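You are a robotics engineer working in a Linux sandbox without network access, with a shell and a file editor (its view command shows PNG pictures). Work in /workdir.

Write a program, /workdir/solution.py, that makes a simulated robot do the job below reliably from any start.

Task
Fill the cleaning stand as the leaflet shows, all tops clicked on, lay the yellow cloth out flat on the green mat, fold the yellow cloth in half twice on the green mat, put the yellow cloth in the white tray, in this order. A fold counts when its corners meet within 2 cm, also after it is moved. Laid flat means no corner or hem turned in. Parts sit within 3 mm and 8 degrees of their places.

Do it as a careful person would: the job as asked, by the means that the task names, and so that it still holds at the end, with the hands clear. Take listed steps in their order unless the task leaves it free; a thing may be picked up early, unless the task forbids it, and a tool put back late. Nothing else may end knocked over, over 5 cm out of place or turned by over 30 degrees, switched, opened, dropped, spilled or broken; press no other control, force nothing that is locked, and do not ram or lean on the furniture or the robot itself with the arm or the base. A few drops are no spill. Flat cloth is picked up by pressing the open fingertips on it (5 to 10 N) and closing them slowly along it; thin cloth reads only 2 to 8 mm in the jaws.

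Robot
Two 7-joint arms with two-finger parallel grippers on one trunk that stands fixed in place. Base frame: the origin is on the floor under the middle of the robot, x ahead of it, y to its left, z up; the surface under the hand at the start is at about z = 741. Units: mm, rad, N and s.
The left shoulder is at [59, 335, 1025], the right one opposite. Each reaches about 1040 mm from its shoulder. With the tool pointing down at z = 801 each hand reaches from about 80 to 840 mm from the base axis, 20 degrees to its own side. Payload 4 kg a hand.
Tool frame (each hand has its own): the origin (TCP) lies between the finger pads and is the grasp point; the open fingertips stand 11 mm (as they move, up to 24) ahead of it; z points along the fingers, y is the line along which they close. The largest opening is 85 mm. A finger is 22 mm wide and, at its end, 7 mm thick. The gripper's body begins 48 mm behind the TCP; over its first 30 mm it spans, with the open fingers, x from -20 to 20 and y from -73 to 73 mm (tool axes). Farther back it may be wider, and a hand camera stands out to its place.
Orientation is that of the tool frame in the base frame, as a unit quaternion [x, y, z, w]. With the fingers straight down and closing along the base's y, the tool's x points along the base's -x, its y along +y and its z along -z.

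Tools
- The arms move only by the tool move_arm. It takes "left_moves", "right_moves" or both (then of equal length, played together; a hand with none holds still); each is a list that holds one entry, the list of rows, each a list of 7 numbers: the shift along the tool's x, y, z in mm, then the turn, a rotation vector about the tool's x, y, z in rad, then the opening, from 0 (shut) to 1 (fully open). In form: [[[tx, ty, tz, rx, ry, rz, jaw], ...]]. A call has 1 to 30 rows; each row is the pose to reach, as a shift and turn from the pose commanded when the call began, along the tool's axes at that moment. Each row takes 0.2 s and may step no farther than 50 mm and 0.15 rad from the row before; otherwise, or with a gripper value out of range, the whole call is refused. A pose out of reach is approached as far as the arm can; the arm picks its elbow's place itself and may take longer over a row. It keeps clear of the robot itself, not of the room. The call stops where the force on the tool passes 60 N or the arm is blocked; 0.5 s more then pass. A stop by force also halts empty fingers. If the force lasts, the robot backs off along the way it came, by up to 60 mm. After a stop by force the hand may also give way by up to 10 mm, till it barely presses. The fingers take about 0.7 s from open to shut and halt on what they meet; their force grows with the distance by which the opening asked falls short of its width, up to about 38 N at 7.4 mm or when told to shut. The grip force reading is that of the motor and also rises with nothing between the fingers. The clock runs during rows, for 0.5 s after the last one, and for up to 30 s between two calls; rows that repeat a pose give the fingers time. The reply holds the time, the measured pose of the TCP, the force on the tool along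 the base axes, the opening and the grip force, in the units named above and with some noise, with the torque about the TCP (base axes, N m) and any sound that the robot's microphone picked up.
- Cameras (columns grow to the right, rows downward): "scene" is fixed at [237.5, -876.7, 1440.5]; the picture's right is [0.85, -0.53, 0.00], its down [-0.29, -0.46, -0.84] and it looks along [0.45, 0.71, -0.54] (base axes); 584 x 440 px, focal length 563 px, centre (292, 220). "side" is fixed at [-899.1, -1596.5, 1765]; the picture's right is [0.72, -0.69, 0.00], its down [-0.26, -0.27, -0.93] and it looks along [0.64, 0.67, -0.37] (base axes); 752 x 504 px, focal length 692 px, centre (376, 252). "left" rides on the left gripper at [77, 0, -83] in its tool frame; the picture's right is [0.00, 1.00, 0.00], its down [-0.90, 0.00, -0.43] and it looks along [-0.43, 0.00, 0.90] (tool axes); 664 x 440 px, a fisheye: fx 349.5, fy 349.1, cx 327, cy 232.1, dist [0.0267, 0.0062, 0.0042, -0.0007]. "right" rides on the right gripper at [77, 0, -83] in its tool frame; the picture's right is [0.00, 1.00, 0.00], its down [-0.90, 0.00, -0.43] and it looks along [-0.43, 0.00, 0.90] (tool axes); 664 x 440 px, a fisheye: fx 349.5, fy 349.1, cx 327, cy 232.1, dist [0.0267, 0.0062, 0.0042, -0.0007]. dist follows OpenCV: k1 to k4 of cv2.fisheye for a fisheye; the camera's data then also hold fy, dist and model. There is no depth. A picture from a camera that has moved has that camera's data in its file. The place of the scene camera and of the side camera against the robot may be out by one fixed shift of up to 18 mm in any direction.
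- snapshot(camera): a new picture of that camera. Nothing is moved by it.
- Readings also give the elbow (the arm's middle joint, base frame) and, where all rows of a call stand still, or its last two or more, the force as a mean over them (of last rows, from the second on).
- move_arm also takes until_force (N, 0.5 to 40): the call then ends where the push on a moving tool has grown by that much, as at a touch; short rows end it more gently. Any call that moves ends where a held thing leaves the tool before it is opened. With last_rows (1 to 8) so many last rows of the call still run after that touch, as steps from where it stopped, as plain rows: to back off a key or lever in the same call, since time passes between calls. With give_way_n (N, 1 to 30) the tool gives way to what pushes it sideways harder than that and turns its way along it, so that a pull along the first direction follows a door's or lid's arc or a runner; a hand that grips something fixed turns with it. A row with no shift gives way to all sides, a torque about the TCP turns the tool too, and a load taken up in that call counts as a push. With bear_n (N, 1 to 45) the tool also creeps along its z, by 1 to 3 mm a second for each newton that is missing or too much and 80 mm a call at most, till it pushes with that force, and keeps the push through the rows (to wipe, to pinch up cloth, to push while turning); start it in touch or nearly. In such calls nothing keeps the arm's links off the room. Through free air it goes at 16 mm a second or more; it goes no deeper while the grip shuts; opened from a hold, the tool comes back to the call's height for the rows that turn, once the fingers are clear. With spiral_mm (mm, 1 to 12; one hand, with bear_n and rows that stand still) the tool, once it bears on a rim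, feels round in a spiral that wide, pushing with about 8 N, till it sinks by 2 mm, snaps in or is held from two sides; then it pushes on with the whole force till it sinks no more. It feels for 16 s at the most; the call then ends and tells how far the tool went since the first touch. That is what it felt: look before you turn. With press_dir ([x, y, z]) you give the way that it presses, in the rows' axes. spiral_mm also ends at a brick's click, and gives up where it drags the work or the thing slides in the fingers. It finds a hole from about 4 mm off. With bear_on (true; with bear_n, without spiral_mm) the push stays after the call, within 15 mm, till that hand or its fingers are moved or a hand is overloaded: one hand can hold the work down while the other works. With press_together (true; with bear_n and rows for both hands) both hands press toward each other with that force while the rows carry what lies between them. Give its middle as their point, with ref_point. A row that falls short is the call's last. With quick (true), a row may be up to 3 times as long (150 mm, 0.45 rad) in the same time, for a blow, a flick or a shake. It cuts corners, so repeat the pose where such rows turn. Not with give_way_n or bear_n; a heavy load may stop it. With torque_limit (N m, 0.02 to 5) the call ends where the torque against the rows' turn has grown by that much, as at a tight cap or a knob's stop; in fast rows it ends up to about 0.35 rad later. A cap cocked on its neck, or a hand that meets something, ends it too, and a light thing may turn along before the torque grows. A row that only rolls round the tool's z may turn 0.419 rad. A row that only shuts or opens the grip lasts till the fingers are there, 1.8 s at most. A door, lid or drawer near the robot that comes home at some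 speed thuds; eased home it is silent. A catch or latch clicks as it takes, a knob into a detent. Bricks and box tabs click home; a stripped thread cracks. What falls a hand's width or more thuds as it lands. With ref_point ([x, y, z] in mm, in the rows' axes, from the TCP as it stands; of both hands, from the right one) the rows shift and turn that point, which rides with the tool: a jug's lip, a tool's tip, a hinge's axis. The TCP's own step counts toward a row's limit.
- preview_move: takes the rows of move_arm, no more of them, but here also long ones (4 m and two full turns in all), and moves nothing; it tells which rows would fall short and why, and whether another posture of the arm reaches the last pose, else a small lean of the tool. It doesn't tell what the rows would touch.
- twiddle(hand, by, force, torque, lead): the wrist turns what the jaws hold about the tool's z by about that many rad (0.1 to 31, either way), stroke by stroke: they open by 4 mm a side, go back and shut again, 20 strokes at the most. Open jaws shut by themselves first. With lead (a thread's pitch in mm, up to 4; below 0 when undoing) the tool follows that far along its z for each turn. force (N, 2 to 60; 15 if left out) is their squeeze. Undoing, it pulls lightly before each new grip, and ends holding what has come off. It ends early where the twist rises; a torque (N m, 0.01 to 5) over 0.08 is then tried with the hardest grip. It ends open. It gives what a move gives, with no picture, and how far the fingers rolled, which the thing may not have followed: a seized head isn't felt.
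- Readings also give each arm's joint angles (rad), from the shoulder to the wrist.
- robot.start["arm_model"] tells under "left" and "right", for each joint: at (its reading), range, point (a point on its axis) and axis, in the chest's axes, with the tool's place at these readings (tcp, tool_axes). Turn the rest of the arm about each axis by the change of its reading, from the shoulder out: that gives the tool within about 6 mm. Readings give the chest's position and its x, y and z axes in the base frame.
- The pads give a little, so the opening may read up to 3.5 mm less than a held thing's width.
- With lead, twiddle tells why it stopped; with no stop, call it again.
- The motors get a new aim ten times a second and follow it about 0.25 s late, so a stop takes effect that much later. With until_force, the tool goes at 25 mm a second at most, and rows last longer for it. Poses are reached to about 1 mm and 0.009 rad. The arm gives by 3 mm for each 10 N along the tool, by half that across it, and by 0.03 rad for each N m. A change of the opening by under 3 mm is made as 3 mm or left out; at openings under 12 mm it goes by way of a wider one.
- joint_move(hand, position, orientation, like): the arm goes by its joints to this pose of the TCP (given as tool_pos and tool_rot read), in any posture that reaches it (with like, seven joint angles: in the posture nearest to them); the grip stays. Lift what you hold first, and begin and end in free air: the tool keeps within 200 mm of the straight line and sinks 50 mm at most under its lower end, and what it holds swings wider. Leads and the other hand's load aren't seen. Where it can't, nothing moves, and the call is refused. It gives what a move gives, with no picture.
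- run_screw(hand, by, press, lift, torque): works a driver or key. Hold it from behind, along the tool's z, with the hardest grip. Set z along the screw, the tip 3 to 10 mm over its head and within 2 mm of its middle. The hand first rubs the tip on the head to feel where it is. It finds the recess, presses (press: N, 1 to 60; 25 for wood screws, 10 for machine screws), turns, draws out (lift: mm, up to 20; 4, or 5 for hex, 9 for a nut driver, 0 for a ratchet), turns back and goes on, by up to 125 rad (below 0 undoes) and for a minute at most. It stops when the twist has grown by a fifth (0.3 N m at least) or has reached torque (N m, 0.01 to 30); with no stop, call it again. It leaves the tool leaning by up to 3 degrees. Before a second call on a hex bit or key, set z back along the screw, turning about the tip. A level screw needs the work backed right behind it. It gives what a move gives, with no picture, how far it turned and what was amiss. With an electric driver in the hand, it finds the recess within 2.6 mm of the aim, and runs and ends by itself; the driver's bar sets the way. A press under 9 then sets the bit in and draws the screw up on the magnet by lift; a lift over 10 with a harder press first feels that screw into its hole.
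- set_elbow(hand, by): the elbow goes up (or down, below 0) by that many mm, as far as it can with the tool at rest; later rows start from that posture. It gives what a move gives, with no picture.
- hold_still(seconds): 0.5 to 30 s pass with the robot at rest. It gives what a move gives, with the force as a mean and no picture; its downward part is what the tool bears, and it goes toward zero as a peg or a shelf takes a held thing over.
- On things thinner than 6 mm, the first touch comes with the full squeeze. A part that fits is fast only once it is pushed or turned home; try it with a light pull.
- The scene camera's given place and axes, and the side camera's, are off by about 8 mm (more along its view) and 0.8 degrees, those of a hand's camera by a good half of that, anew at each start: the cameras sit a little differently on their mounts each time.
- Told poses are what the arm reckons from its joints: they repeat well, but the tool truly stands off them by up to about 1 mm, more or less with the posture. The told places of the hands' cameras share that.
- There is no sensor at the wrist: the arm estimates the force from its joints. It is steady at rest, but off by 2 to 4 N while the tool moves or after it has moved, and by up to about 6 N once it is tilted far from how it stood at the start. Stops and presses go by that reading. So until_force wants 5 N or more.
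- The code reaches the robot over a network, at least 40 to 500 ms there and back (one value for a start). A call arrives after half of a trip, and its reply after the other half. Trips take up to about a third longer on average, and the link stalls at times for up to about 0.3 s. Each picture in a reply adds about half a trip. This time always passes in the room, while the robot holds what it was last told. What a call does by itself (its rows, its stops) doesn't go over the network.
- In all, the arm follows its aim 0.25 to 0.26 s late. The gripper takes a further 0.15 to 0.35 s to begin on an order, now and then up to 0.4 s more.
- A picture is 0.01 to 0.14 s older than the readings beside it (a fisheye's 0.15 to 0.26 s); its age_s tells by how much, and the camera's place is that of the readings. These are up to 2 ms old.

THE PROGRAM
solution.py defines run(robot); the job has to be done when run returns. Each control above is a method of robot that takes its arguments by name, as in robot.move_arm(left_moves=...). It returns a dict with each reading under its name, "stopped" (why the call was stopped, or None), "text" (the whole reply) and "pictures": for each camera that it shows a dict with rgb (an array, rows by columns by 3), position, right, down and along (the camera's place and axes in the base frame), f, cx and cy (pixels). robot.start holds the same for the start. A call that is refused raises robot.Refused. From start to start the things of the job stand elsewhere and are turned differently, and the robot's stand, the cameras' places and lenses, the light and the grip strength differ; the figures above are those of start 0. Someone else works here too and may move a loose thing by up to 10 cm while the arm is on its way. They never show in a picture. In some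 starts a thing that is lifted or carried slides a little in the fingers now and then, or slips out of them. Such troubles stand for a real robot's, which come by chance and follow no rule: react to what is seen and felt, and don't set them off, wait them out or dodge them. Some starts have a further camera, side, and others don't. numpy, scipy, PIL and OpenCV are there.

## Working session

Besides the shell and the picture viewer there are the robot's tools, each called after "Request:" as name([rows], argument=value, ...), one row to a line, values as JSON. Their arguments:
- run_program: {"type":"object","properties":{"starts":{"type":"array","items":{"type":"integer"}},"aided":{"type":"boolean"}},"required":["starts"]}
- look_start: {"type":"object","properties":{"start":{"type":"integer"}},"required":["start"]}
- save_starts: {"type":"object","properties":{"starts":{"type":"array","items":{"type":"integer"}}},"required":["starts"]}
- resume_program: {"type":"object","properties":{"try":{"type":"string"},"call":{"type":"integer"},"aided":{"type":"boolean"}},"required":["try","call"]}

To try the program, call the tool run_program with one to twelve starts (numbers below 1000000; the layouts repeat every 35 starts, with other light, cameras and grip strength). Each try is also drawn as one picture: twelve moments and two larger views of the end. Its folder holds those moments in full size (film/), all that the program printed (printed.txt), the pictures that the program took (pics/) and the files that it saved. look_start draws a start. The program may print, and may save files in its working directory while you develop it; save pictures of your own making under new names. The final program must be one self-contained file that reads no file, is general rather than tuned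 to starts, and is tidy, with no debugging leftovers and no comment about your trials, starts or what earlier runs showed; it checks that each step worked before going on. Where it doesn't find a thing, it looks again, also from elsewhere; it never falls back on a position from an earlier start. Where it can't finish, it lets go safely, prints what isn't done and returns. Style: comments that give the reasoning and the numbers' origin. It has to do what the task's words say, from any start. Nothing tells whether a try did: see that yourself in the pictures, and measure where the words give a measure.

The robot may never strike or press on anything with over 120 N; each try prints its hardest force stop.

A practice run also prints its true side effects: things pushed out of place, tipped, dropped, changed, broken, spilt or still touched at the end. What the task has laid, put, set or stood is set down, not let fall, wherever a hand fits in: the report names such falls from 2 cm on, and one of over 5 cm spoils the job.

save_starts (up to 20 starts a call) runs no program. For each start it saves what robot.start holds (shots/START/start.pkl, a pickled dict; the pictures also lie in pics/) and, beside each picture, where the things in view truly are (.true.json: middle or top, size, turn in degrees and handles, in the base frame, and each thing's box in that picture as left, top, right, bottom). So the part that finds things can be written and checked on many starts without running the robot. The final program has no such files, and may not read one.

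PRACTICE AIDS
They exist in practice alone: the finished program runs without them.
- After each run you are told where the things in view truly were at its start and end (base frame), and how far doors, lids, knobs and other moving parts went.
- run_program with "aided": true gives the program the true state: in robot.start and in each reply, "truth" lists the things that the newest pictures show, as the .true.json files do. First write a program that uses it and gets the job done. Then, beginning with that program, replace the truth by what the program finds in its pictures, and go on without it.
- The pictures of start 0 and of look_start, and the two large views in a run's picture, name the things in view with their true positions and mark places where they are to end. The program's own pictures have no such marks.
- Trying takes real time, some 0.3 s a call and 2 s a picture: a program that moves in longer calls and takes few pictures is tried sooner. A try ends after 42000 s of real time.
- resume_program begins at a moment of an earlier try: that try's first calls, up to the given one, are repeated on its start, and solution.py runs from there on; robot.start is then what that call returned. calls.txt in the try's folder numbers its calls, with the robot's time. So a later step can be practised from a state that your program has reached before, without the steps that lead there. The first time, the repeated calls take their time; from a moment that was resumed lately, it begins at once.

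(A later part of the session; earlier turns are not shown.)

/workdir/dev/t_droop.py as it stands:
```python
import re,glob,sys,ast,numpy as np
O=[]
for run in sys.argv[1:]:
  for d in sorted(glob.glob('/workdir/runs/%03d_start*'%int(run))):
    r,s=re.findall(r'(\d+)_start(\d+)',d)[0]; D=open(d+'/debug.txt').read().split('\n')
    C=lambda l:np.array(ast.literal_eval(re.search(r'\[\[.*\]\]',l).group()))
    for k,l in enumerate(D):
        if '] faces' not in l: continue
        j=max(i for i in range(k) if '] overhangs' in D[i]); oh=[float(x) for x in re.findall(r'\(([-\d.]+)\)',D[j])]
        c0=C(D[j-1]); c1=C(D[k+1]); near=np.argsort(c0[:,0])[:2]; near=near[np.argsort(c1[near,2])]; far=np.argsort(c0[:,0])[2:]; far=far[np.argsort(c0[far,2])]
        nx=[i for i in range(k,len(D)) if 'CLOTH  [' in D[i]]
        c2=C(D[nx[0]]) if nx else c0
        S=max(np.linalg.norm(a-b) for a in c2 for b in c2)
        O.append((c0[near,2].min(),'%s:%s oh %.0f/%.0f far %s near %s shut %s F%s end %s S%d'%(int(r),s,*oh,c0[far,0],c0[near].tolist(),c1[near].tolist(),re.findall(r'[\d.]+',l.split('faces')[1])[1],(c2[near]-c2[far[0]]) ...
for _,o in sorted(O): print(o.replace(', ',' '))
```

```bash
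cd /workdir && python3 dev/cs.py 75; cd dev; python3 t_droop.py 75 | grep -v "S2[89]"; grep -n -i "nozzle\|TROUBLE\|grip plan\|closed\|touched" ../runs/075_start65/debug.txt | tail -42 | cut -c1-150
```

```text
65: | | | | | | | | | | | !(lower nozzle is no longer where it was) | !(re is no way to grip the blower nozzle) | !(re is no way to grip the blower nozzle) | !(re is no way to grip the blower nozzle) | !(re is no way to grip the blower nozzle) | !(re is no way to grip the blower nozzle) | !(re is no way to grip the blower nozzle) NOT:ere is no way to grip the blower nozzle.
72: stand(1 troubles) | .27#82 r8.8 l2.0 c290 .44#92 !(no second corner lies open) r2.0 c329 l2.0 c323 .73#109 P2.3 .78#112 | .99#113 FLAT P2.3/2.3 | .50#119 oh23/24 R(2,5,0.97,0) F2.9:3.3/2.9:3.1 !(test abort) | .50#123 oh23/25 R(2,4,0.97,0) F2.3:19.0/3.6:0.3 | .26#132 S11 R(5,9,0.95,0) E5.2 S12 | .25#138 S8 R(1,1,0.96,0) in-3 Done.
73: stand(0 troubles) | .25#72 r2.4 l1.6 c308 .56#81 P2.0 .77#84 | 1.00#85 FLAT P2.4/2.4 | .51#91 oh23/22 R(6,6,0.96,0) F3.2:1.4/2.4:12.2 !(test abort) | .50#95 oh22/24 R(5,5,0.97,0) F3.2:3.6/2.4:13.7 | .26#104 S15 R(2,8,0.98,0) E5.6 S16 | .25#110 S17 R(8,1,0.93,71) in-17 Done.
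84: stand(0 troubles) | .31#71 r0.4 P2.3 l2.1 c314 .48#83 !(no second corner lies open) r2.1 c333 l1.7 c350 .67#100 P2.1 .74#103 | 1.00#104 FLAT P2.3/2.3 | .50#110 oh24/26 R(4,4,0.97,0) F2.7:11.3/3.6:0.2 !(test abort) | .50#114 oh24/26 R(3,3,0.97,0) F3.1:4.6/2.7:3.7 | .26#123 S9 R(4,7,0.96,0) E5.2 S9 | .25#129 S8 R(2,1,0.97,0) in-18 Done.
87: stand(0 troubles) | .29#71 r2.1 l2.1 c310 .45#80 !(no second corner lies open) r2.1 c321 l2.1 c309 .56#97 P2.1 .74#100 | .98#101 FLAT P2.3/2.3 | .50#107 oh25/21 R(6,4,0.96,0) F2.3:11.6/2.3:15.3 !(test abort) | .50#111 oh25/21 R(6,4,0.97,0) F2.3:12.4/3.2:2.6 | .26#120 S11 R(0.5,8,0.97,0) E4.8 S12 | .25#126 S8 R(4,3,0.96,0) in-16 Done.
91: stand(1 troubles) | .23#81 r2.8 l2.0 c167 r2.0 c325 l2.0 c321 .49#108 P2.4 .79#111 | .99#112 FLAT P2.4/2.4 | .49#118 oh26/24 R(2,2,0.97,0) F2.8:4.3/2.4:18.6 !(test abort) | .49#122 oh26/24 R(2,3,0.96,0) F2.8:9.0/2.8:3.0 | .26#131 S10 R(4,5,0.98,0) E5.6 S10 | .26#137 S14 R(7,4,0.95,0) in-7 Done.
93: stand(0 troubles) | .30#74 r0.0 P2.1 l2.1 c335 .43#87 P2.4 .79#90 | 1.01#91 FLAT P2.4/2.4 | .49#97 oh26/28 R(-1,4,0.97,0) F2.8:22.2/3.1:3.5 !(test abort) | .49#101 oh27/28 R(-4,2,0.98,0) F2.4:21.5/3.1:1.6 | .26#110 S7 R(2,7,0.96,0) E5.6 S7 | .25#116 S7 R(2,0.58,0.96,0) in-24 Done.
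99: stand(0 troubles) | .30#71 r0.0 P1.9 l1.9 c332 .52#83 P1.9 .68#86 | .88#87 f1.2 P6.5/2.7 .81#93 | 1.01#94 FLAT P2.4/2.4 | .50#100 oh23/24 R(5,3,0.97,0) F2.7:9.6/2.4:36.8 !(test abort) | .50#104 oh23/25 R(5,2,0.98,0) F3.2:1.6/3.2:1.4 | .26#113 S12 R(3,6,0.97,0) E4.9 S12 | .26#119 S10 R(5,3,0.96,0) in-1 Done.
104: stand(0 troubles) | .29#71 r1.9 l1.9 c326 .51#83 P2.5 .67#86 | .87#87 f1.2 P7.8/8.1 .80#93 | 1.01#94 FLAT P2.5/2.5 | .50#100 oh24/27 R(7,4,0.97,0) F3.1:2.0/2.8:9.3 !(test abort) | .50#104 oh25/28 R(3,4,0.97,0) F3.1:3.4/2.8:4.8 | .26#113 S14 R(4,7,0.96,0) E5.6 S15 | .26#119 S29 R(9,4,0.94,0) in-13 Done.
111: stand(0 troubles) | .30#71 r1.5 l1.9 c321 .47#80 !(no second corner lies open) r1.9 c315 l1.9 c326 .64#98 P2.2 .76#101 | 1.00#102 FLAT P2.2/2.2 | .50#108 oh24/25 R(3,4,0.97,0) F3.0:9.5/3.3:1.3 !(test abort) | .50#112 oh25/25 R(2,4,0.97,0) F3.0:14.1/2.2:43.7 | .26#121 S10 R(4,6,0.96,0) E4.4 S9 | .25#127 S11 R(4,1,0.97,0) in-28 Done.
113: stand(2 troubles) | .31#87 r0.0 P2.8 l2.0 c360 .54#100 P2.0 .71#103 | 1.01#104 FLAT P2.4/2.4 | .50#110 oh23/24 R(5,5,0.96,0) F3.2:3.7/3.2:2.2 !(test abort) | .50#114 oh23/26 R(6,5,0.96,0) F2.4:37.1/3.2:1.1 | .26#123 S14 R(5,7,0.96,0) E5.2 S13 | .25#129 S12 R(2,2,0.97,0) in-15 Done.
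130: stand(0 troubles) | .27#73 r2.3 l2.0 c289 .46#83 !(no second corner lies open) r2.0 c278 l2.0 c314 .49#100 P2.7 .65#103 | .96#104 .96#105 f0.1 P0.0/2.7 !(the cloth is not in the fingers) | .91#110 f0.2 P3.1/3.9 .63#116 | 1.00#117 FLAT P2.3/2.3 | .49#123 oh25/25 R(1,3,0.96,0) F3.1:2.1/2.7:3.5 !(test abort) | .49#127 oh25/26 R(-0.4,3,0.97,0) F3.1:3.0/2.7:4.4 | .26#136 S13 R(2,6,0.97,0) E5.1 S12 | .23#142 S13 R(7,4,0.84,1404) r2.0 l2.0 c293 .52#152 P2.0 .64#155 | .81#156 .81#157 f0.1 P4.7/8.6 .65#163 NOT:he yellow cloth. Reason: dev time limit.
75:93 oh 27/28 far [22 23] near [[-264 40 -19] [-264 44 -16]] shut [[-267 42 16] [-269 45 19]] F21.5 end [[3 0 3] [1 7 2]] S7
75:111 oh 25/25 far [23 27] near [[-265 38 -18] [-264 41 -16]] shut [[-270 38 14] [-269 42 17]] F14.1 end [[9 -1 5] [8 2 3]] S10
75:84 oh 24/26 far [26 25] near [[-264 34 -18] [-267 39 -14]] shut [[-269 32 13] [-269 36 16]] F4.6 end [[6 -5 5] [5 1 3]] S9
75:91 oh 26/24 far [24 28] near [[-266 34 -18] [-265 40 -9]] shut [[-271 33 13] [-266 37 17]] F9.0 end [[7 -3 7] [5 1 5]] S10
75:113 oh 23/26 far [24 24] near [[-266 32 -17] [-267 37 -17]] shut [[-270 30 13] [-271 35 17]] F37.1 end [[10 2 8] [11 5 8]] S14
75:130 oh 25/26 far [21 26] near [[-264 34 -17] [-264 39 -17]] shut [[-268 34 14] [-273 38 18]] F3.0 end [[10 -3 4] [13 2 2]] S13
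75:104 oh 25/28 far [20 25] near [[-270 31 -16] [-269 38 -10]] shut [[-274 29 12] [-271 35 17]] F3.4 end [[12 -5 5] [9 3 3]] S13
75:72 oh 23/25 far [25 28] near [[-265 34 -16] [-265 40 -13]] shut [[-267 35 12] [-268 42 17]] F19.0 end [[6 4 6] [5 9 4]] S11
75:73 oh 22/24 far [25 29] near [[-265 33 -13] [-263 37 -11]] shut [[-269 28 12] [-269 32 15]] F3.6 end [[13 -5 6] [12 -3 5]] S15
75:99 oh 23/25 far [25 28] near [[-266 38 -13] [-266 41 -7]] shut [[-269 37 13] [-266 39 15]] F1.6 end [[9 -7 5] [5 -4 3]] S12
75:87 oh 25/21 far [28 31] near [[-265 38 -9] [-266 45 -4]] shut [[-265 37 13] [-264 44 18]] F12.4 end [[6 4 5] [8 8 2]] S11
95:[174|p44] grip plan [-1.54  0.    0.   73.81  7.  ]
102:[180|p46] grip plan [-1.54  0.    0.   73.81  7.  ]
105:[188|p47] closed 20.5
117:[201|p50] grip plan [ 0.07  0.    0.   22.51  7.  ]
118:[201|p50] grip plan [ 0.07  0.    0.   22.51  7.  ]
121:[208|p51] closed 16.7
124:[212|p51] grip plan [ 1.18  0.96  0.   27.37  7.  ]
125:[212|p51] grip plan [ 1.18  0.96  0.   27.37  7.  ]
127:[219|p52] closed 16.4
130:[224|p52] grip plan [-1.54  0.    0.   75.94  7.  ]
137:[230|p54] grip plan [-1.54  0.    0.   75.94  7.  ]
140:[238|p55] closed 16.7
151:[252|p58] ===== blower nozzle 0 628.7
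152:[252|p58] grip plan [ 2.37 -0.25  0.    8.84  7.  ]
153:[252|p58] grip plan [ 2.37 -0.25  0.    8.84  7.  ]
154:[256|p59] sight blower nozzle [ 28.4 -28.4   0. ] share 0.00 ERR [  6.2 -95.    1.9] tilt 90/102
155:[256|p59] TROUBLE the blower nozzle is no longer where it was
157:[275|p65] search blower nozzle share 0.70 ERR [-1.8 -0.   1.9] tilt 90/102
158:[275|p65] SURVEY [('blower nozzle', 'ERR [-1.8 -0.   1.9] tilt 90/102')] []
159:[275|p65] ===== blower nozzle 1 693.4
160:[275|p65] TROUBLE there is no way to grip the blower nozzle
162:[293|p71] search blower nozzle share 0.73 ERR [-2.9 -0.7  1.9] tilt 90/102
163:[293|p71] SURVEY [('blower nozzle', 'ERR [-2.9 -0.7  1.9] tilt 90/102')] []
164:[293|p71] ===== blower nozzle 2 740.4
165:[293|p71] TROUBLE there is no way to grip the blower nozzle
167:[311|p77] search blower nozzle share 0.74 ERR [-2.2 -0.   1.9] tilt 90/102
168:[311|p77] SURVEY [('blower nozzle', 'ERR [-2.2 -0.   1.9] tilt 90/102')] []
169:[311|p77] ===== blower nozzle 3 784.6
170:[311|p77] TROUBLE there is no way to grip the blower nozzle
172:[329|p83] search blower nozzle share 0.69 ERR [-1.8 -0.4  1.9] tilt 90/102
173:[329|p83] SURVEY [('blower nozzle', 'ERR [-1.8 -0.4  1.9] tilt 90/102')] []
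174:[329|p83] ===== blower nozzle 4 835.2
175:[329|p83] TROUBLE there is no way to grip the blower nozzle
177:[347|p89] search blower nozzle share 0.73 ERR [-2.1 -0.3  1.9] tilt 90/102
178:[347|p89] SURVEY [('blower nozzle', 'ERR [-2.1 -0.3  1.9] tilt 90/102')] []
179:[347|p89] ===== blower nozzle 5 880.6
180:[347|p89] TROUBLE there is no way to grip the blower nozzle
182:[365|p95] search blower nozzle share 0.72 ERR [-1.8 -0.1  1.9] tilt 90/102
183:[365|p95] SURVEY [('blower nozzle', 'ERR [-1.8 -0.1  1.9] tilt 90/102')] []
184:[365|p95] ===== blower nozzle 6 927.2
185:[365|p95] TROUBLE there is no way to grip the blower nozzle
186:[365|p95] Not done: fill the cleaning stand; spread, fold and put away the yellow cloth. Reason: there is no way to grip the blower nozzle.
```

```bash
cd /workdir && wc -l dev/src/* && cat dev/e20.py && cat dev/src/80_*.py
```

```text
    78 dev/src/00_head.py
    38 dev/src/05_gripper.py
   106 dev/src/10_cam.py
   285 dev/src/20_arm.py
   128 dev/src/30_mat.py
   116 dev/src/40_partmodel.py
   165 dev/src/45_partsight.py
    71 dev/src/50_stand.py
   128 dev/src/55_bench.py
   353 dev/src/60_fitter.py
   203 dev/src/70_clothsight.py
   316 dev/src/75_clothhands.py
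   342 dev/src/80_folder.py
    51 dev/src/90_main.py
  2380 total
TIME_LIMIT=2100
def main(robot): final_run(robot)

# ---------------------------------------------------------------- spreading and folding

MARGIN = 14.0  # from the middle of a finger to the cloth's edge beside it: half its width and 3 mm
OVERHANG = 25.0  # enough of the strip beyond the bench's edge to be gripped; more would droop too far
CLOTH_STEPS = 40  # five will do when all goes well
STRIP_Y = -40.0  # where the strip is laid: the left hand stays well off the stand


class Folder:
    """Spreads, folds and puts away the cloth. Places are in the mat's axes."""

    def __init__(self, rig, bench):
        self.rig, self.mat, self.hands = rig, bench.mat, ClothHands(rig, bench)
        self.place = np.array([-80.0, -370.0, 0.0])  # where to look first
        self.folds = 0  # how often the cloth was folded since it lay flat
        self.shakes = self.lays = 0  # how often it was shaken out, and laid again since
        self.ironings = 0  # a ripple in a corner that outlasts them has to be put up with
        self.open_corner = None  # where the second fold was to bring all corners together
        self.towed_way = None  # once it is on its way to the tray: from its middle to where both folds meet

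    def look(self):
        park(self.rig, "left")
        patch = self.hands.see(self.place)
        self.place = patch.middle
        return patch

    def find_tray(self):
        """Look from two sides, and from more if that doesn't show it."""
        views = []
        for x, y, yaw in ((200, -320, -0.5), (200, -320, 0.3), (100, -430, -0.9), (260, -200, 0.0)):
            views.append(self.rig.look_at("right", self.mat.to_base([x, y, 0]), 380, pitched(self.mat.yaw + yaw, 0.75), 0.36))
            if len(views) > 1 and (tray := search_tray(views, self.mat)):
                return tray
        raise Trouble("the white tray is not in view")

    def lay_abreast(self, end, way, hang, drag, half=0.0, yaw=0.0, left_lower=0.0):
        """Lift the cloth with both hands until it hangs free, turn to face `yaw`, stretch it to twice
        `half` if it is held closer, and lay it out toward `way`; the hands' middle ends at `end`."""
        hands = self.hands
        middle, apart, facing = hands.grips()
        hands.carry({hand: [(at_height(hands.tips(hand), max(90, middle[2])), hands.yaw(hand), 0)] for hand in HANDS})
        top, *path = laying_path(np.array(end, float), way, hang, drag)
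        places = np.linspace(at_height(middle, max(middle[2], top[2])), top, 7)
        hands.carry_abreast(list(zip(places, np.linspace(facing, yaw, 7))), apart)
        hands.widen(half)
        half = hands.grips()[1] if half > apart else apart
        print('abreast', half, *[self.rig.force(h) for h in HANDS]); CLOTH_(self.mat, 'hang') #DEV
        hands.carry_abreast([(place, yaw) for place in path], half, 25, left_lower)
        self.place = at_height(end - way * hang / 3, 0)

    def take_hold(self, patch):
        """Get the cloth into the right hand by as few layers as can be: layers that are crushed
        together stay puckered. Best is a smooth place, else a heap's rim."""
        hands, (smooth, radius) = self.hands, patch.smooth_place()
        heaped = radius < 52
        tips = [patch.outline[np.argmax(patch.outline @ heading(2.0 - 1.3 * k))] for k in range(5 * heaped)]
        spots = [(tip + 30 * patch.inward(tip), bearing(patch.inward(tip))) for tip in tips]
        poses = []
        for spot, way in spots + [(smooth, 0.8 * self.shakes), (patch.middle, 0.0)]:
            with contextlib.suppress(Trouble):
                yaws = sorted(wrap(way + np.array([0, np.pi])), key=lambda yaw: abs(yaw + 0.3))
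                poses.append(hands.pinch_pose("right", spot, yaws))
        if not poses:
            raise Trouble("there is no place to take hold of the cloth")
        pos, rot = poses[self.shakes % len(poses)]
        self.shakes += 1
        hands.approach(patch, {"right": (pos, rot)}, 0)
        self.rig.go("right", pos + 12 * UP, rot, stride=12)
        if not (heaped and hands.shut_on("right")):  # a pleat that stands up needs no pressing
            hands.gather({"right": (pos, rot)})
        hands.carry({"right": [(at_height(place, z), hands.yaw("right"), 0)
                               for place, z in ((hands.tips("right"), 70), (patch.middle, 300))]})

    def shake_out(self, patch):
        """Passed from hand to hand by whatever hangs lowest, the cloth untangles and comes to hang by two
        opposite corners. Whatever fails after that, one hand keeps its corner, and the passing goes on."""
        hands = self.hands
        self.folds, self.towed_way, self.lays = 0, None, 0
        self.take_hold(patch)
        for attempt in range(5):
            if self.rig.state['time_s'] > TIME_LIMIT: raise Trouble('dev time limit') #DEV
            if firm := "left" in hands.holding:  # only a corner that was taken in the air is sure to stand a pull
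                hands.hand_over("right")
            hands.hand_over("left")
            if hands.grips()[1] > 135 and self.rig.opening("left") < 2.6:  # it hung long, and this is one layer
                try:
                    hands.widen(190 * firm)
                    self.change_to_next_corner(attempt)
                    # Taken in the air, the left corner curls, and its side hangs that much shorter.
                    return self.lay_flat(25, half=CLOTH / 2 - 24, left_lower=55)
                except Trouble as trouble:
                    print('TROUBLE', trouble) #DEV
                    if not hands.keep_one_hold():
                        raise
        raise Trouble("the cloth stays tangled")

    def change_to_next_corner(self, attempt):
        """Laid out by two opposite corners, the cloth is a triangle of two layers. The right hand
        changes over to its apex, which is a neighbour of the left hand's corner."""
        hands, held = self.hands, np.array([10.0, 165.0, 0.0])
        # It starts low and in front of the bench: drawn up over the edge, the apex can't be tucked under.
        self.lay_abreast(held - hands.grips()[1] * LEFT + (TRAY_RIM + 5) * UP, AHEAD, 140, 190)
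        hands.release(["right"])
        patch = hands.see(held - [75, 225, 0], whole=False)
        corner = patch.next_corner(held)
        along = corner.edges[1]
        print('next', corner.tip, corner.flaw, norm(corner.tip - held), along @ unit(held - corner.tip)) #DEV
        if corner.flaw > 2 + attempt / 2:  # if no better one comes, a blunt one has to do
            raise Trouble("no second corner lies open")
        grip = corner.tip + MARGIN * along + (6 + PINCH / 2) * across(-along)
        hands.pinch(patch, {"right": hands.pinch_pose("right", grip, bearing(-along) + np.array([0, 0.3, 0.6, 0.9]))}, 0)

    def poses_abreast(self, left, right, shift, turns=None):
        """For a pinch with both hands at the ends of a line, moved by `shift`. Each hand's camera stands
        that turn off the way which the pair faces: if not given, outward, but never toward the wrists' stops."""
        along = unit(left - right)
        facing = bearing(-across(along))
        turns = turns or ((np.pi / 2, -np.pi / 2) if abs(facing) < 0.6 else [-np.copysign(np.pi / 2, facing)] * 2)
        grips = (left - MARGIN * along + shift, right + MARGIN * along + shift)
        poses = {hand: self.hands.pinch_pose(hand, grip, [facing + own]) for hand, grip, own in zip(HANDS, grips, turns)}
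        if abs(facing) > 1.9 or not self.rig.arms_fit(poses):
            raise Trouble("the arms would be in each other's way")
        return poses

    def lay_flat(self, y=0.0, **hold):
        """Lay the cloth, held by two corners, toward the robot and on over the bench's edge, where the
        pinched hem falls out by its weight. Then draw it back onto the mat, pressing on its far corners.
        One hand or the other has it all the time, so it can't slide off the bench."""
        hands = self.hands
        self.lay_abreast([BENCH_FRONT - 30, y, 20], -AHEAD, 245, 130, **hold)
        hands.release(["left"])
        patch = hands.see([-140, y + 70, 0], whole=False, hand="left")
        if patch.area < 0.4 * CLOTH ** 2:
            raise Trouble("the cloth lies doubled")
        inner = patch.grid[patch.depth > 21]
        right = inner[np.argmax(inner @ (AHEAD - LEFT))]
        crowding = np.maximum(180 - np.linalg.norm(inner - right, axis=1), 0)  # the hands need that much room
        corner = patch.farthest(AHEAD + LEFT)
        if tucked := corner.flaw > 0.8:  # pressed, a corner that is tucked under would stay so for good
            crowding += np.maximum(70 - np.linalg.norm(inner - corner.tip, axis=1), 0)
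        starts = {"left": inner[np.argmax(inner @ (AHEAD + LEFT) - 20 * crowding)], "right": right}
        spin, goals = 0.0, {hand: (CLOTH / 2 - 22) * (AHEAD + side * LEFT) - 30 * AHEAD for hand, side in SIDES.items()}
        if tucked or norm(starts["left"] - right) < 0.72 * CLOTH:
            # A side is turned in. The right one is swung round to where both hands can take it.
            spin = np.clip(-0.42 - bearing(right - hands.tips("right")), -0.8, 0)
            span = turn(spin * UP) @ (starts["left"] - right)
            goals["right"] = np.array([min(73, 150 - span[0]), -138, 0])  # the left hand reaches no farther
            goals["left"] = goals["right"] + span
        print('tug', starts, goals, spin) #DEV
        poses = {hand: hands.pose(start, turn(-spin * UP) @ hands.pinch_pose(hand, goals[hand], [0, -0.8], 15)[1])
                 for hand, start in starts.items()}
        for hand, pose in poses.items():
            if hand in hands.holding:
                hands.release([hand])
            hands.approach(patch, {hand: pose}, 0, 0)
            hands.touch(hand, *pose)
        hands.slide({hand: goals[hand] - starts[hand] for hand in HANDS},
                    [(share, 0, 0) for share in (0, 0, *np.linspace(0, 1, 20), 1, 1)], spin, bear_n=6)
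        self.place = -30 * AHEAD

    def spread(self, patch):
        """One step toward a flat cloth: it is laid again from one of its edges, ironed, or else shaken out."""
        self.folds, self.towed_way, self.lays = 0, None, self.lays + 1
        plans = []
        for left, right in patch.true_edges():
            side = (right - left) / CLOTH
            # Best is an edge of full length; the right one turns the cloth, so other corners hang free next.
            merit = across(side)[1] + 15 * min(norm(side), 0.97)
            with contextlib.suppress(Trouble):
                plans.append((merit, self.poses_abreast(left, right, (8 + PINCH / 2) * unit(across(side)))))
        print('edges', [round(bearing(across(b - a)), 1) for a, b in patch.true_edges()]) #DEV
        # The near corners have just hung free, and two more layings open the far ones, unless they are puckered.
        worst = max(patch.four_corners()[:2 if self.lays < 3 else 4], key=patch.flaw_at)
        if (not plans or self.lays == 3) and patch.area > 0.93 * CLOTH ** 2 and patch.flaw_at(worst) > 1:
            print('IRON') #DEV
            self.ironings += 1
            self.hands.iron(patch, worst)
        elif not plans or self.lays > 5 or patch.area < 0.55 * CLOTH ** 2:
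            self.shake_out(patch)
        else:
            _, poses = max(plans, key=lambda plan: plan[0])
            print('facing %.1f' % bearing(across((poses['right'][0] - poses['left'][0]) @ self.mat.rot))) #DEV
            self.hands.pinch(patch, poses)
            self.lay_flat()

    def fold_once(self, patch):
        """Lifted by its middle line, the cloth hangs in two equal halves. It is laid on the mat so, with
        an end of that strip toward the robot, and then drawn on till this end is over the bench's edge."""
        hands = self.hands
        near_left, near_right, far_right, far_left = (corner.point for corner in patch.four_corners())
        hands.pinch(patch, self.poses_abreast((near_left + far_left) / 2, (near_right + far_right) / 2, 0, [-np.pi / 2] * 2))
        end = np.array([BENCH_FRONT - OVERHANG + CLOTH / 2, STRIP_Y - CLOTH / 4 + PINCH / 2, 8])
        self.lay_abreast(end + [85, 85, 0], -LEFT, (CLOTH - PINCH) / 2, 70, yaw=np.pi / 2)
        self.rig.fingers(HANDS, [0] * 5)  # time to settle
        # The lower half lags as it is drawn along; the last stretch, straight across, brings it back in line.
        hands.carry_abreast([(end + 35 * LEFT, np.pi / 2), (end, np.pi / 2)], hands.grips()[1], stride=25)
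        self.place = at_height(end + CLOTH / 6 * LEFT, 0)
        # The fold stands between the fingers; as they open, the rear ones tip it over.
        hands.slide(dict.fromkeys(HANDS, -LEFT),
                    [(2, 0, 20), (6, 0, 40), (14, 0, 60), (24, 0, 60), (34, 2, 60), (44, 10, 60), (48, 30, 60)])

    def fold_again(self, patch):
        """From both sides the hands take the strip's overhanging end by its faces, which is the one sure way
        to get both layers, and turn it over onto the far end by rolling their wrists."""
        rig, mat, hands, way = self.rig, self.mat, self.hands, -patch.box()[1]
        corners = dict(zip(("right", "left"), (corner.point for corner in patch.four_corners()[2:])))

        def pose(hand, inside, z, opening, angle=0.0, forward=0.0, dip=0.47):
            """With the lower fingertip that far inside the strip's side, after that much of the half turn."""
            side, share = SIDES[hand], (1 - np.cos(angle)) / 2
            # The fingers' links pass the bench with 3 mm to spare, and the new fold's bulge takes up 2 mm.
            run = (corners[hand][0] - BENCH_FRONT + 23) / way[0]
            tip = corners[hand] + (share * (2 * run - CLOTH - 2) - run + forward) * way - side * inside * across(way)
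            dip += 0.25 * (angle / np.pi - np.sin(angle))  # as little as keeps the hand off the bench
            rot = (turn((mat.yaw + share * bearing(way)) * UP) @ turn(side * dip * AHEAD) @ turn(angle * LEFT)
                   @ np.column_stack([AHEAD, side * UP, -side * LEFT]))
            return mat.to_base(tip + z * UP) + rot @ [0, np.copysign(opening / 2, rot[2, 1]), -tip_ahead(opening)], rot

        def move(stages):
            return rig.send({hand: [(*rig.row_to(hand, *pose(hand, *stage)), rig.jaws[hand] if hands.holding else stage[2])
                                    for stage in stages + stages[-1:] * 2] for hand in HANDS})

        # The wrists go down first: level with the shoulders, they would be too near to them.
        way_in = {hand: [pose(hand, -70, 80, 60, forward=55), pose(hand, -60, 50, 60, forward=40, dip=0.1),
                         pose(hand, -60, 50, 60, dip=0.1)] for hand in HANDS}
        arc = [(31, 5 + 11 * angle / np.pi + 100 * np.sin(angle), TWO_LAYERS, angle) for angle in np.linspace(0, np.pi, 27)[1:]]
        for hand in ("right", "left"):
            rig.jaws[hand] = 60
            rig.swing_to(hand, *way_in[hand][0])
        rig.travel(way_in, stride=25, within=1.5)
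        try:
            rig.travel({hand: [pose(hand, -35, -40, 60), pose(hand, 26, -40, 60)] for hand in HANDS}, stride=10, until_force=14)
            [rig.look(h) for h in HANDS] #DEV
            # The lower fingers lift the end off the bench; pressed down past its edge, it would buckle.
            move([(26, 5 - 45 * opening / 60, opening) for opening in np.linspace(54, TWO_LAYERS, 10)])
            print('faces', [(rig.opening(h), rig.state[h + '_gripper_force']) for h in HANDS]); CLOTH_(mat, 'shut') #DEV
            hands.holding = set(HANDS)
            hands.tighten()
            if ARC_TEST: n = ARC_TEST.pop(); move(arc[:n]); move(arc[n - 1::-1]); raise Trouble('test abort') #DEV
            if move(arc) or not hands.has_hold():  # laid back, the end can be taken again
                move(arc[np.argmin([norm(pose("right", *stage)[0] - rig.pos("right")) for stage in arc])::-1])
                raise Trouble("the strip's end slipped from the fingers")
        except Trouble:
            hands.holding = set()
            rig.fingers(HANDS, [60])
            rig.play({hand: [(rig.pos(hand) - 70 * rig.rot(hand)[:, 2], rig.rot(hand)), *way_in[hand][::-1]] for hand in HANDS}, 20)
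            raise
        print('flipped', [(rig.opening(h), rig.force(h)) for h in HANDS]); CLOTH_(mat, 'flipped') #DEV
        hands.holding = set()
        move([(31, 16, opening, np.pi) for opening in (12, 20, 28, 36, 36, 36)])
        [rig.look(h) for h in HANDS]; CLOTH_(mat, 'opened', False) #DEV
        move([(inside, 16, 36, np.pi) for inside in np.linspace(31, -45, 12)])
        hands.lift(HANDS)
        self.place = (corners["left"] + corners["right"]) / 2 - CLOTH / 4 * way
        self.open_corner = corners["left"]

    def put_away(self, patch):
        """Hung up, the folded cloth would fall open. So it is towed, lying, by the corner where all its
        layers are joined. It follows like a trailer of 100 mm, which runs 0.12 rad askew."""
        hands, (centre, yaw) = self.hands, self.hands.tray
        corner = patch.farthest(self.towed_way).point
        way = unit(corner - patch.middle)
        first = corner - (PINCH + 100) * way
        diagonal = min(yaw + np.pi / 4 * np.array([-3, -1, 1]), key=lambda angle: abs(angle - bearing(centre - first)))
        final, height = diagonal + 0.12, TRAY_RIM + 25
        last = centre + 38 * heading(diagonal + 0.15) - 100 * heading(final)
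        course = bearing(last - first) if norm(last - first) > 120 else bearing(way)
        stages = ([(first, angle, 20 + 28 * (norm(last - first) < 250)) for angle in np.linspace(bearing(way), course, 5)]
                  + [(axle, course, height) for axle in np.linspace(first, last, 8)[1:]]
                  + [(last, angle, height - 5) for angle in np.linspace(course, final, 4)[1:]] + [(last, final, 22)])
        # In a far tray the hand has to lean. It starts with most of that, or it would tip a side of the cloth onto the rim.
        _, rot = hands.reaching("right", last + 100 * heading(final), pitched(self.mat.yaw + final + np.pi / 2, 0))
        pitch = np.clip(np.arcsin(rot[2, 0]) - 0.35, 0, 0.45)
        hands.pinch_corner(patch, corner, -way, pitch)
        print('tow', np.degrees([bearing(way), course, diagonal]), pitch, (hands.tips("right") - corner) @ way) #DEV
        try:
            hands.carry({"right": [(axle + 100 * heading(angle) + z * UP, angle + np.pi / 2, pitch)
                                   for axle, angle, z in stages]}, stride=15)
        finally:
            self.towed_way = heading(hands.yaw("right") - np.pi / 2)
            self.place = at_height(hands.tips("right"), 0) - 60 * self.towed_way
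        print('towed'); self.rig.look('right'); CLOTH_(self.mat, 'towed', False) #DEV
        hands.release(["right"], 30)

    def is_strip(self, patch):
        """Whether the first fold is good, its far corners lying as one, and has its end over the bench's edge."""
        overhangs = [BENCH_FRONT + CLOTH - corner.point[0] for corner in patch.four_corners()[2:]]
        print('overhangs', overhangs) #DEV
        return (patch.is_rectangle(CLOTH - 4, CLOTH / 2, less=24) and patch.creases() < 200
                and patch.four_corners()[3].flaw < 1 and np.allclose(overhangs, OVERHANG + 1, atol=9))

    def is_folded(self, patch):
        """Whether the second fold is good: square, smooth, and with no corner beyond the others."""
        beyond = patch.four_corners()[3].point - self.open_corner
        print('beyond', beyond) #DEV
        return patch.is_rectangle(CLOTH / 2, CLOTH / 2) and patch.creases() < 200 and beyond.max() < 17

    def step(self, afresh):
        """Look at the cloth and do what comes next; tells whether all is done."""
        if self.hands.tray is None or self.folds == 2:
            park(self.rig, "left")
            self.hands.tray = self.find_tray()
        patch = self.look()
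        on_mat = square_radius(patch.outline, np.zeros(3), 0) < self.mat.half + 5
        if afresh:
            self.shake_out(patch)
        elif self.towed_way is not None and patch.is_rectangle(CLOTH / 2, CLOTH / 2, less=25, more=12, share=0.85):
            print('in tray', square_radius(patch.outline, *self.hands.tray) - TRAY / 2) #DEV
            if square_radius(patch.outline, *self.hands.tray) < TRAY / 2 + 5:
                return True
            self.put_away(patch)
        elif self.folds == 2 and on_mat and self.is_folded(patch):
            self.towed_way = -AHEAD - LEFT
            self.put_away(patch)
        elif self.folds == 1 and self.is_strip(patch):
            self.fold_again(patch)
            self.folds = 2
        elif on_mat and patch.is_flat(self.ironings):
            print('FLAT', patch.creases()) #DEV
            self.fold_once(patch)
            self.folds = 1
        else:
            self.spread(patch)
        return False

    def finish(self):
        setbacks = 0  # in a row; after three, the cloth is taken up afresh
        for _ in range(CLOTH_STEPS):
            try:
                print('=====', self.folds, self.rig.state['time_s']) #DEV
                if self.step(afresh=setbacks > 2):
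                    return
                setbacks = 0
            except Trouble as trouble:
                print('TROUBLE', trouble) #DEV
                setbacks += 1
                self.hands.let_go()
                if setbacks > 7:
                    raise
            if self.rig.state['time_s'] > TIME_LIMIT: raise Trouble('dev time limit') #DEV
        raise Trouble("the cloth takes too many tries")
```

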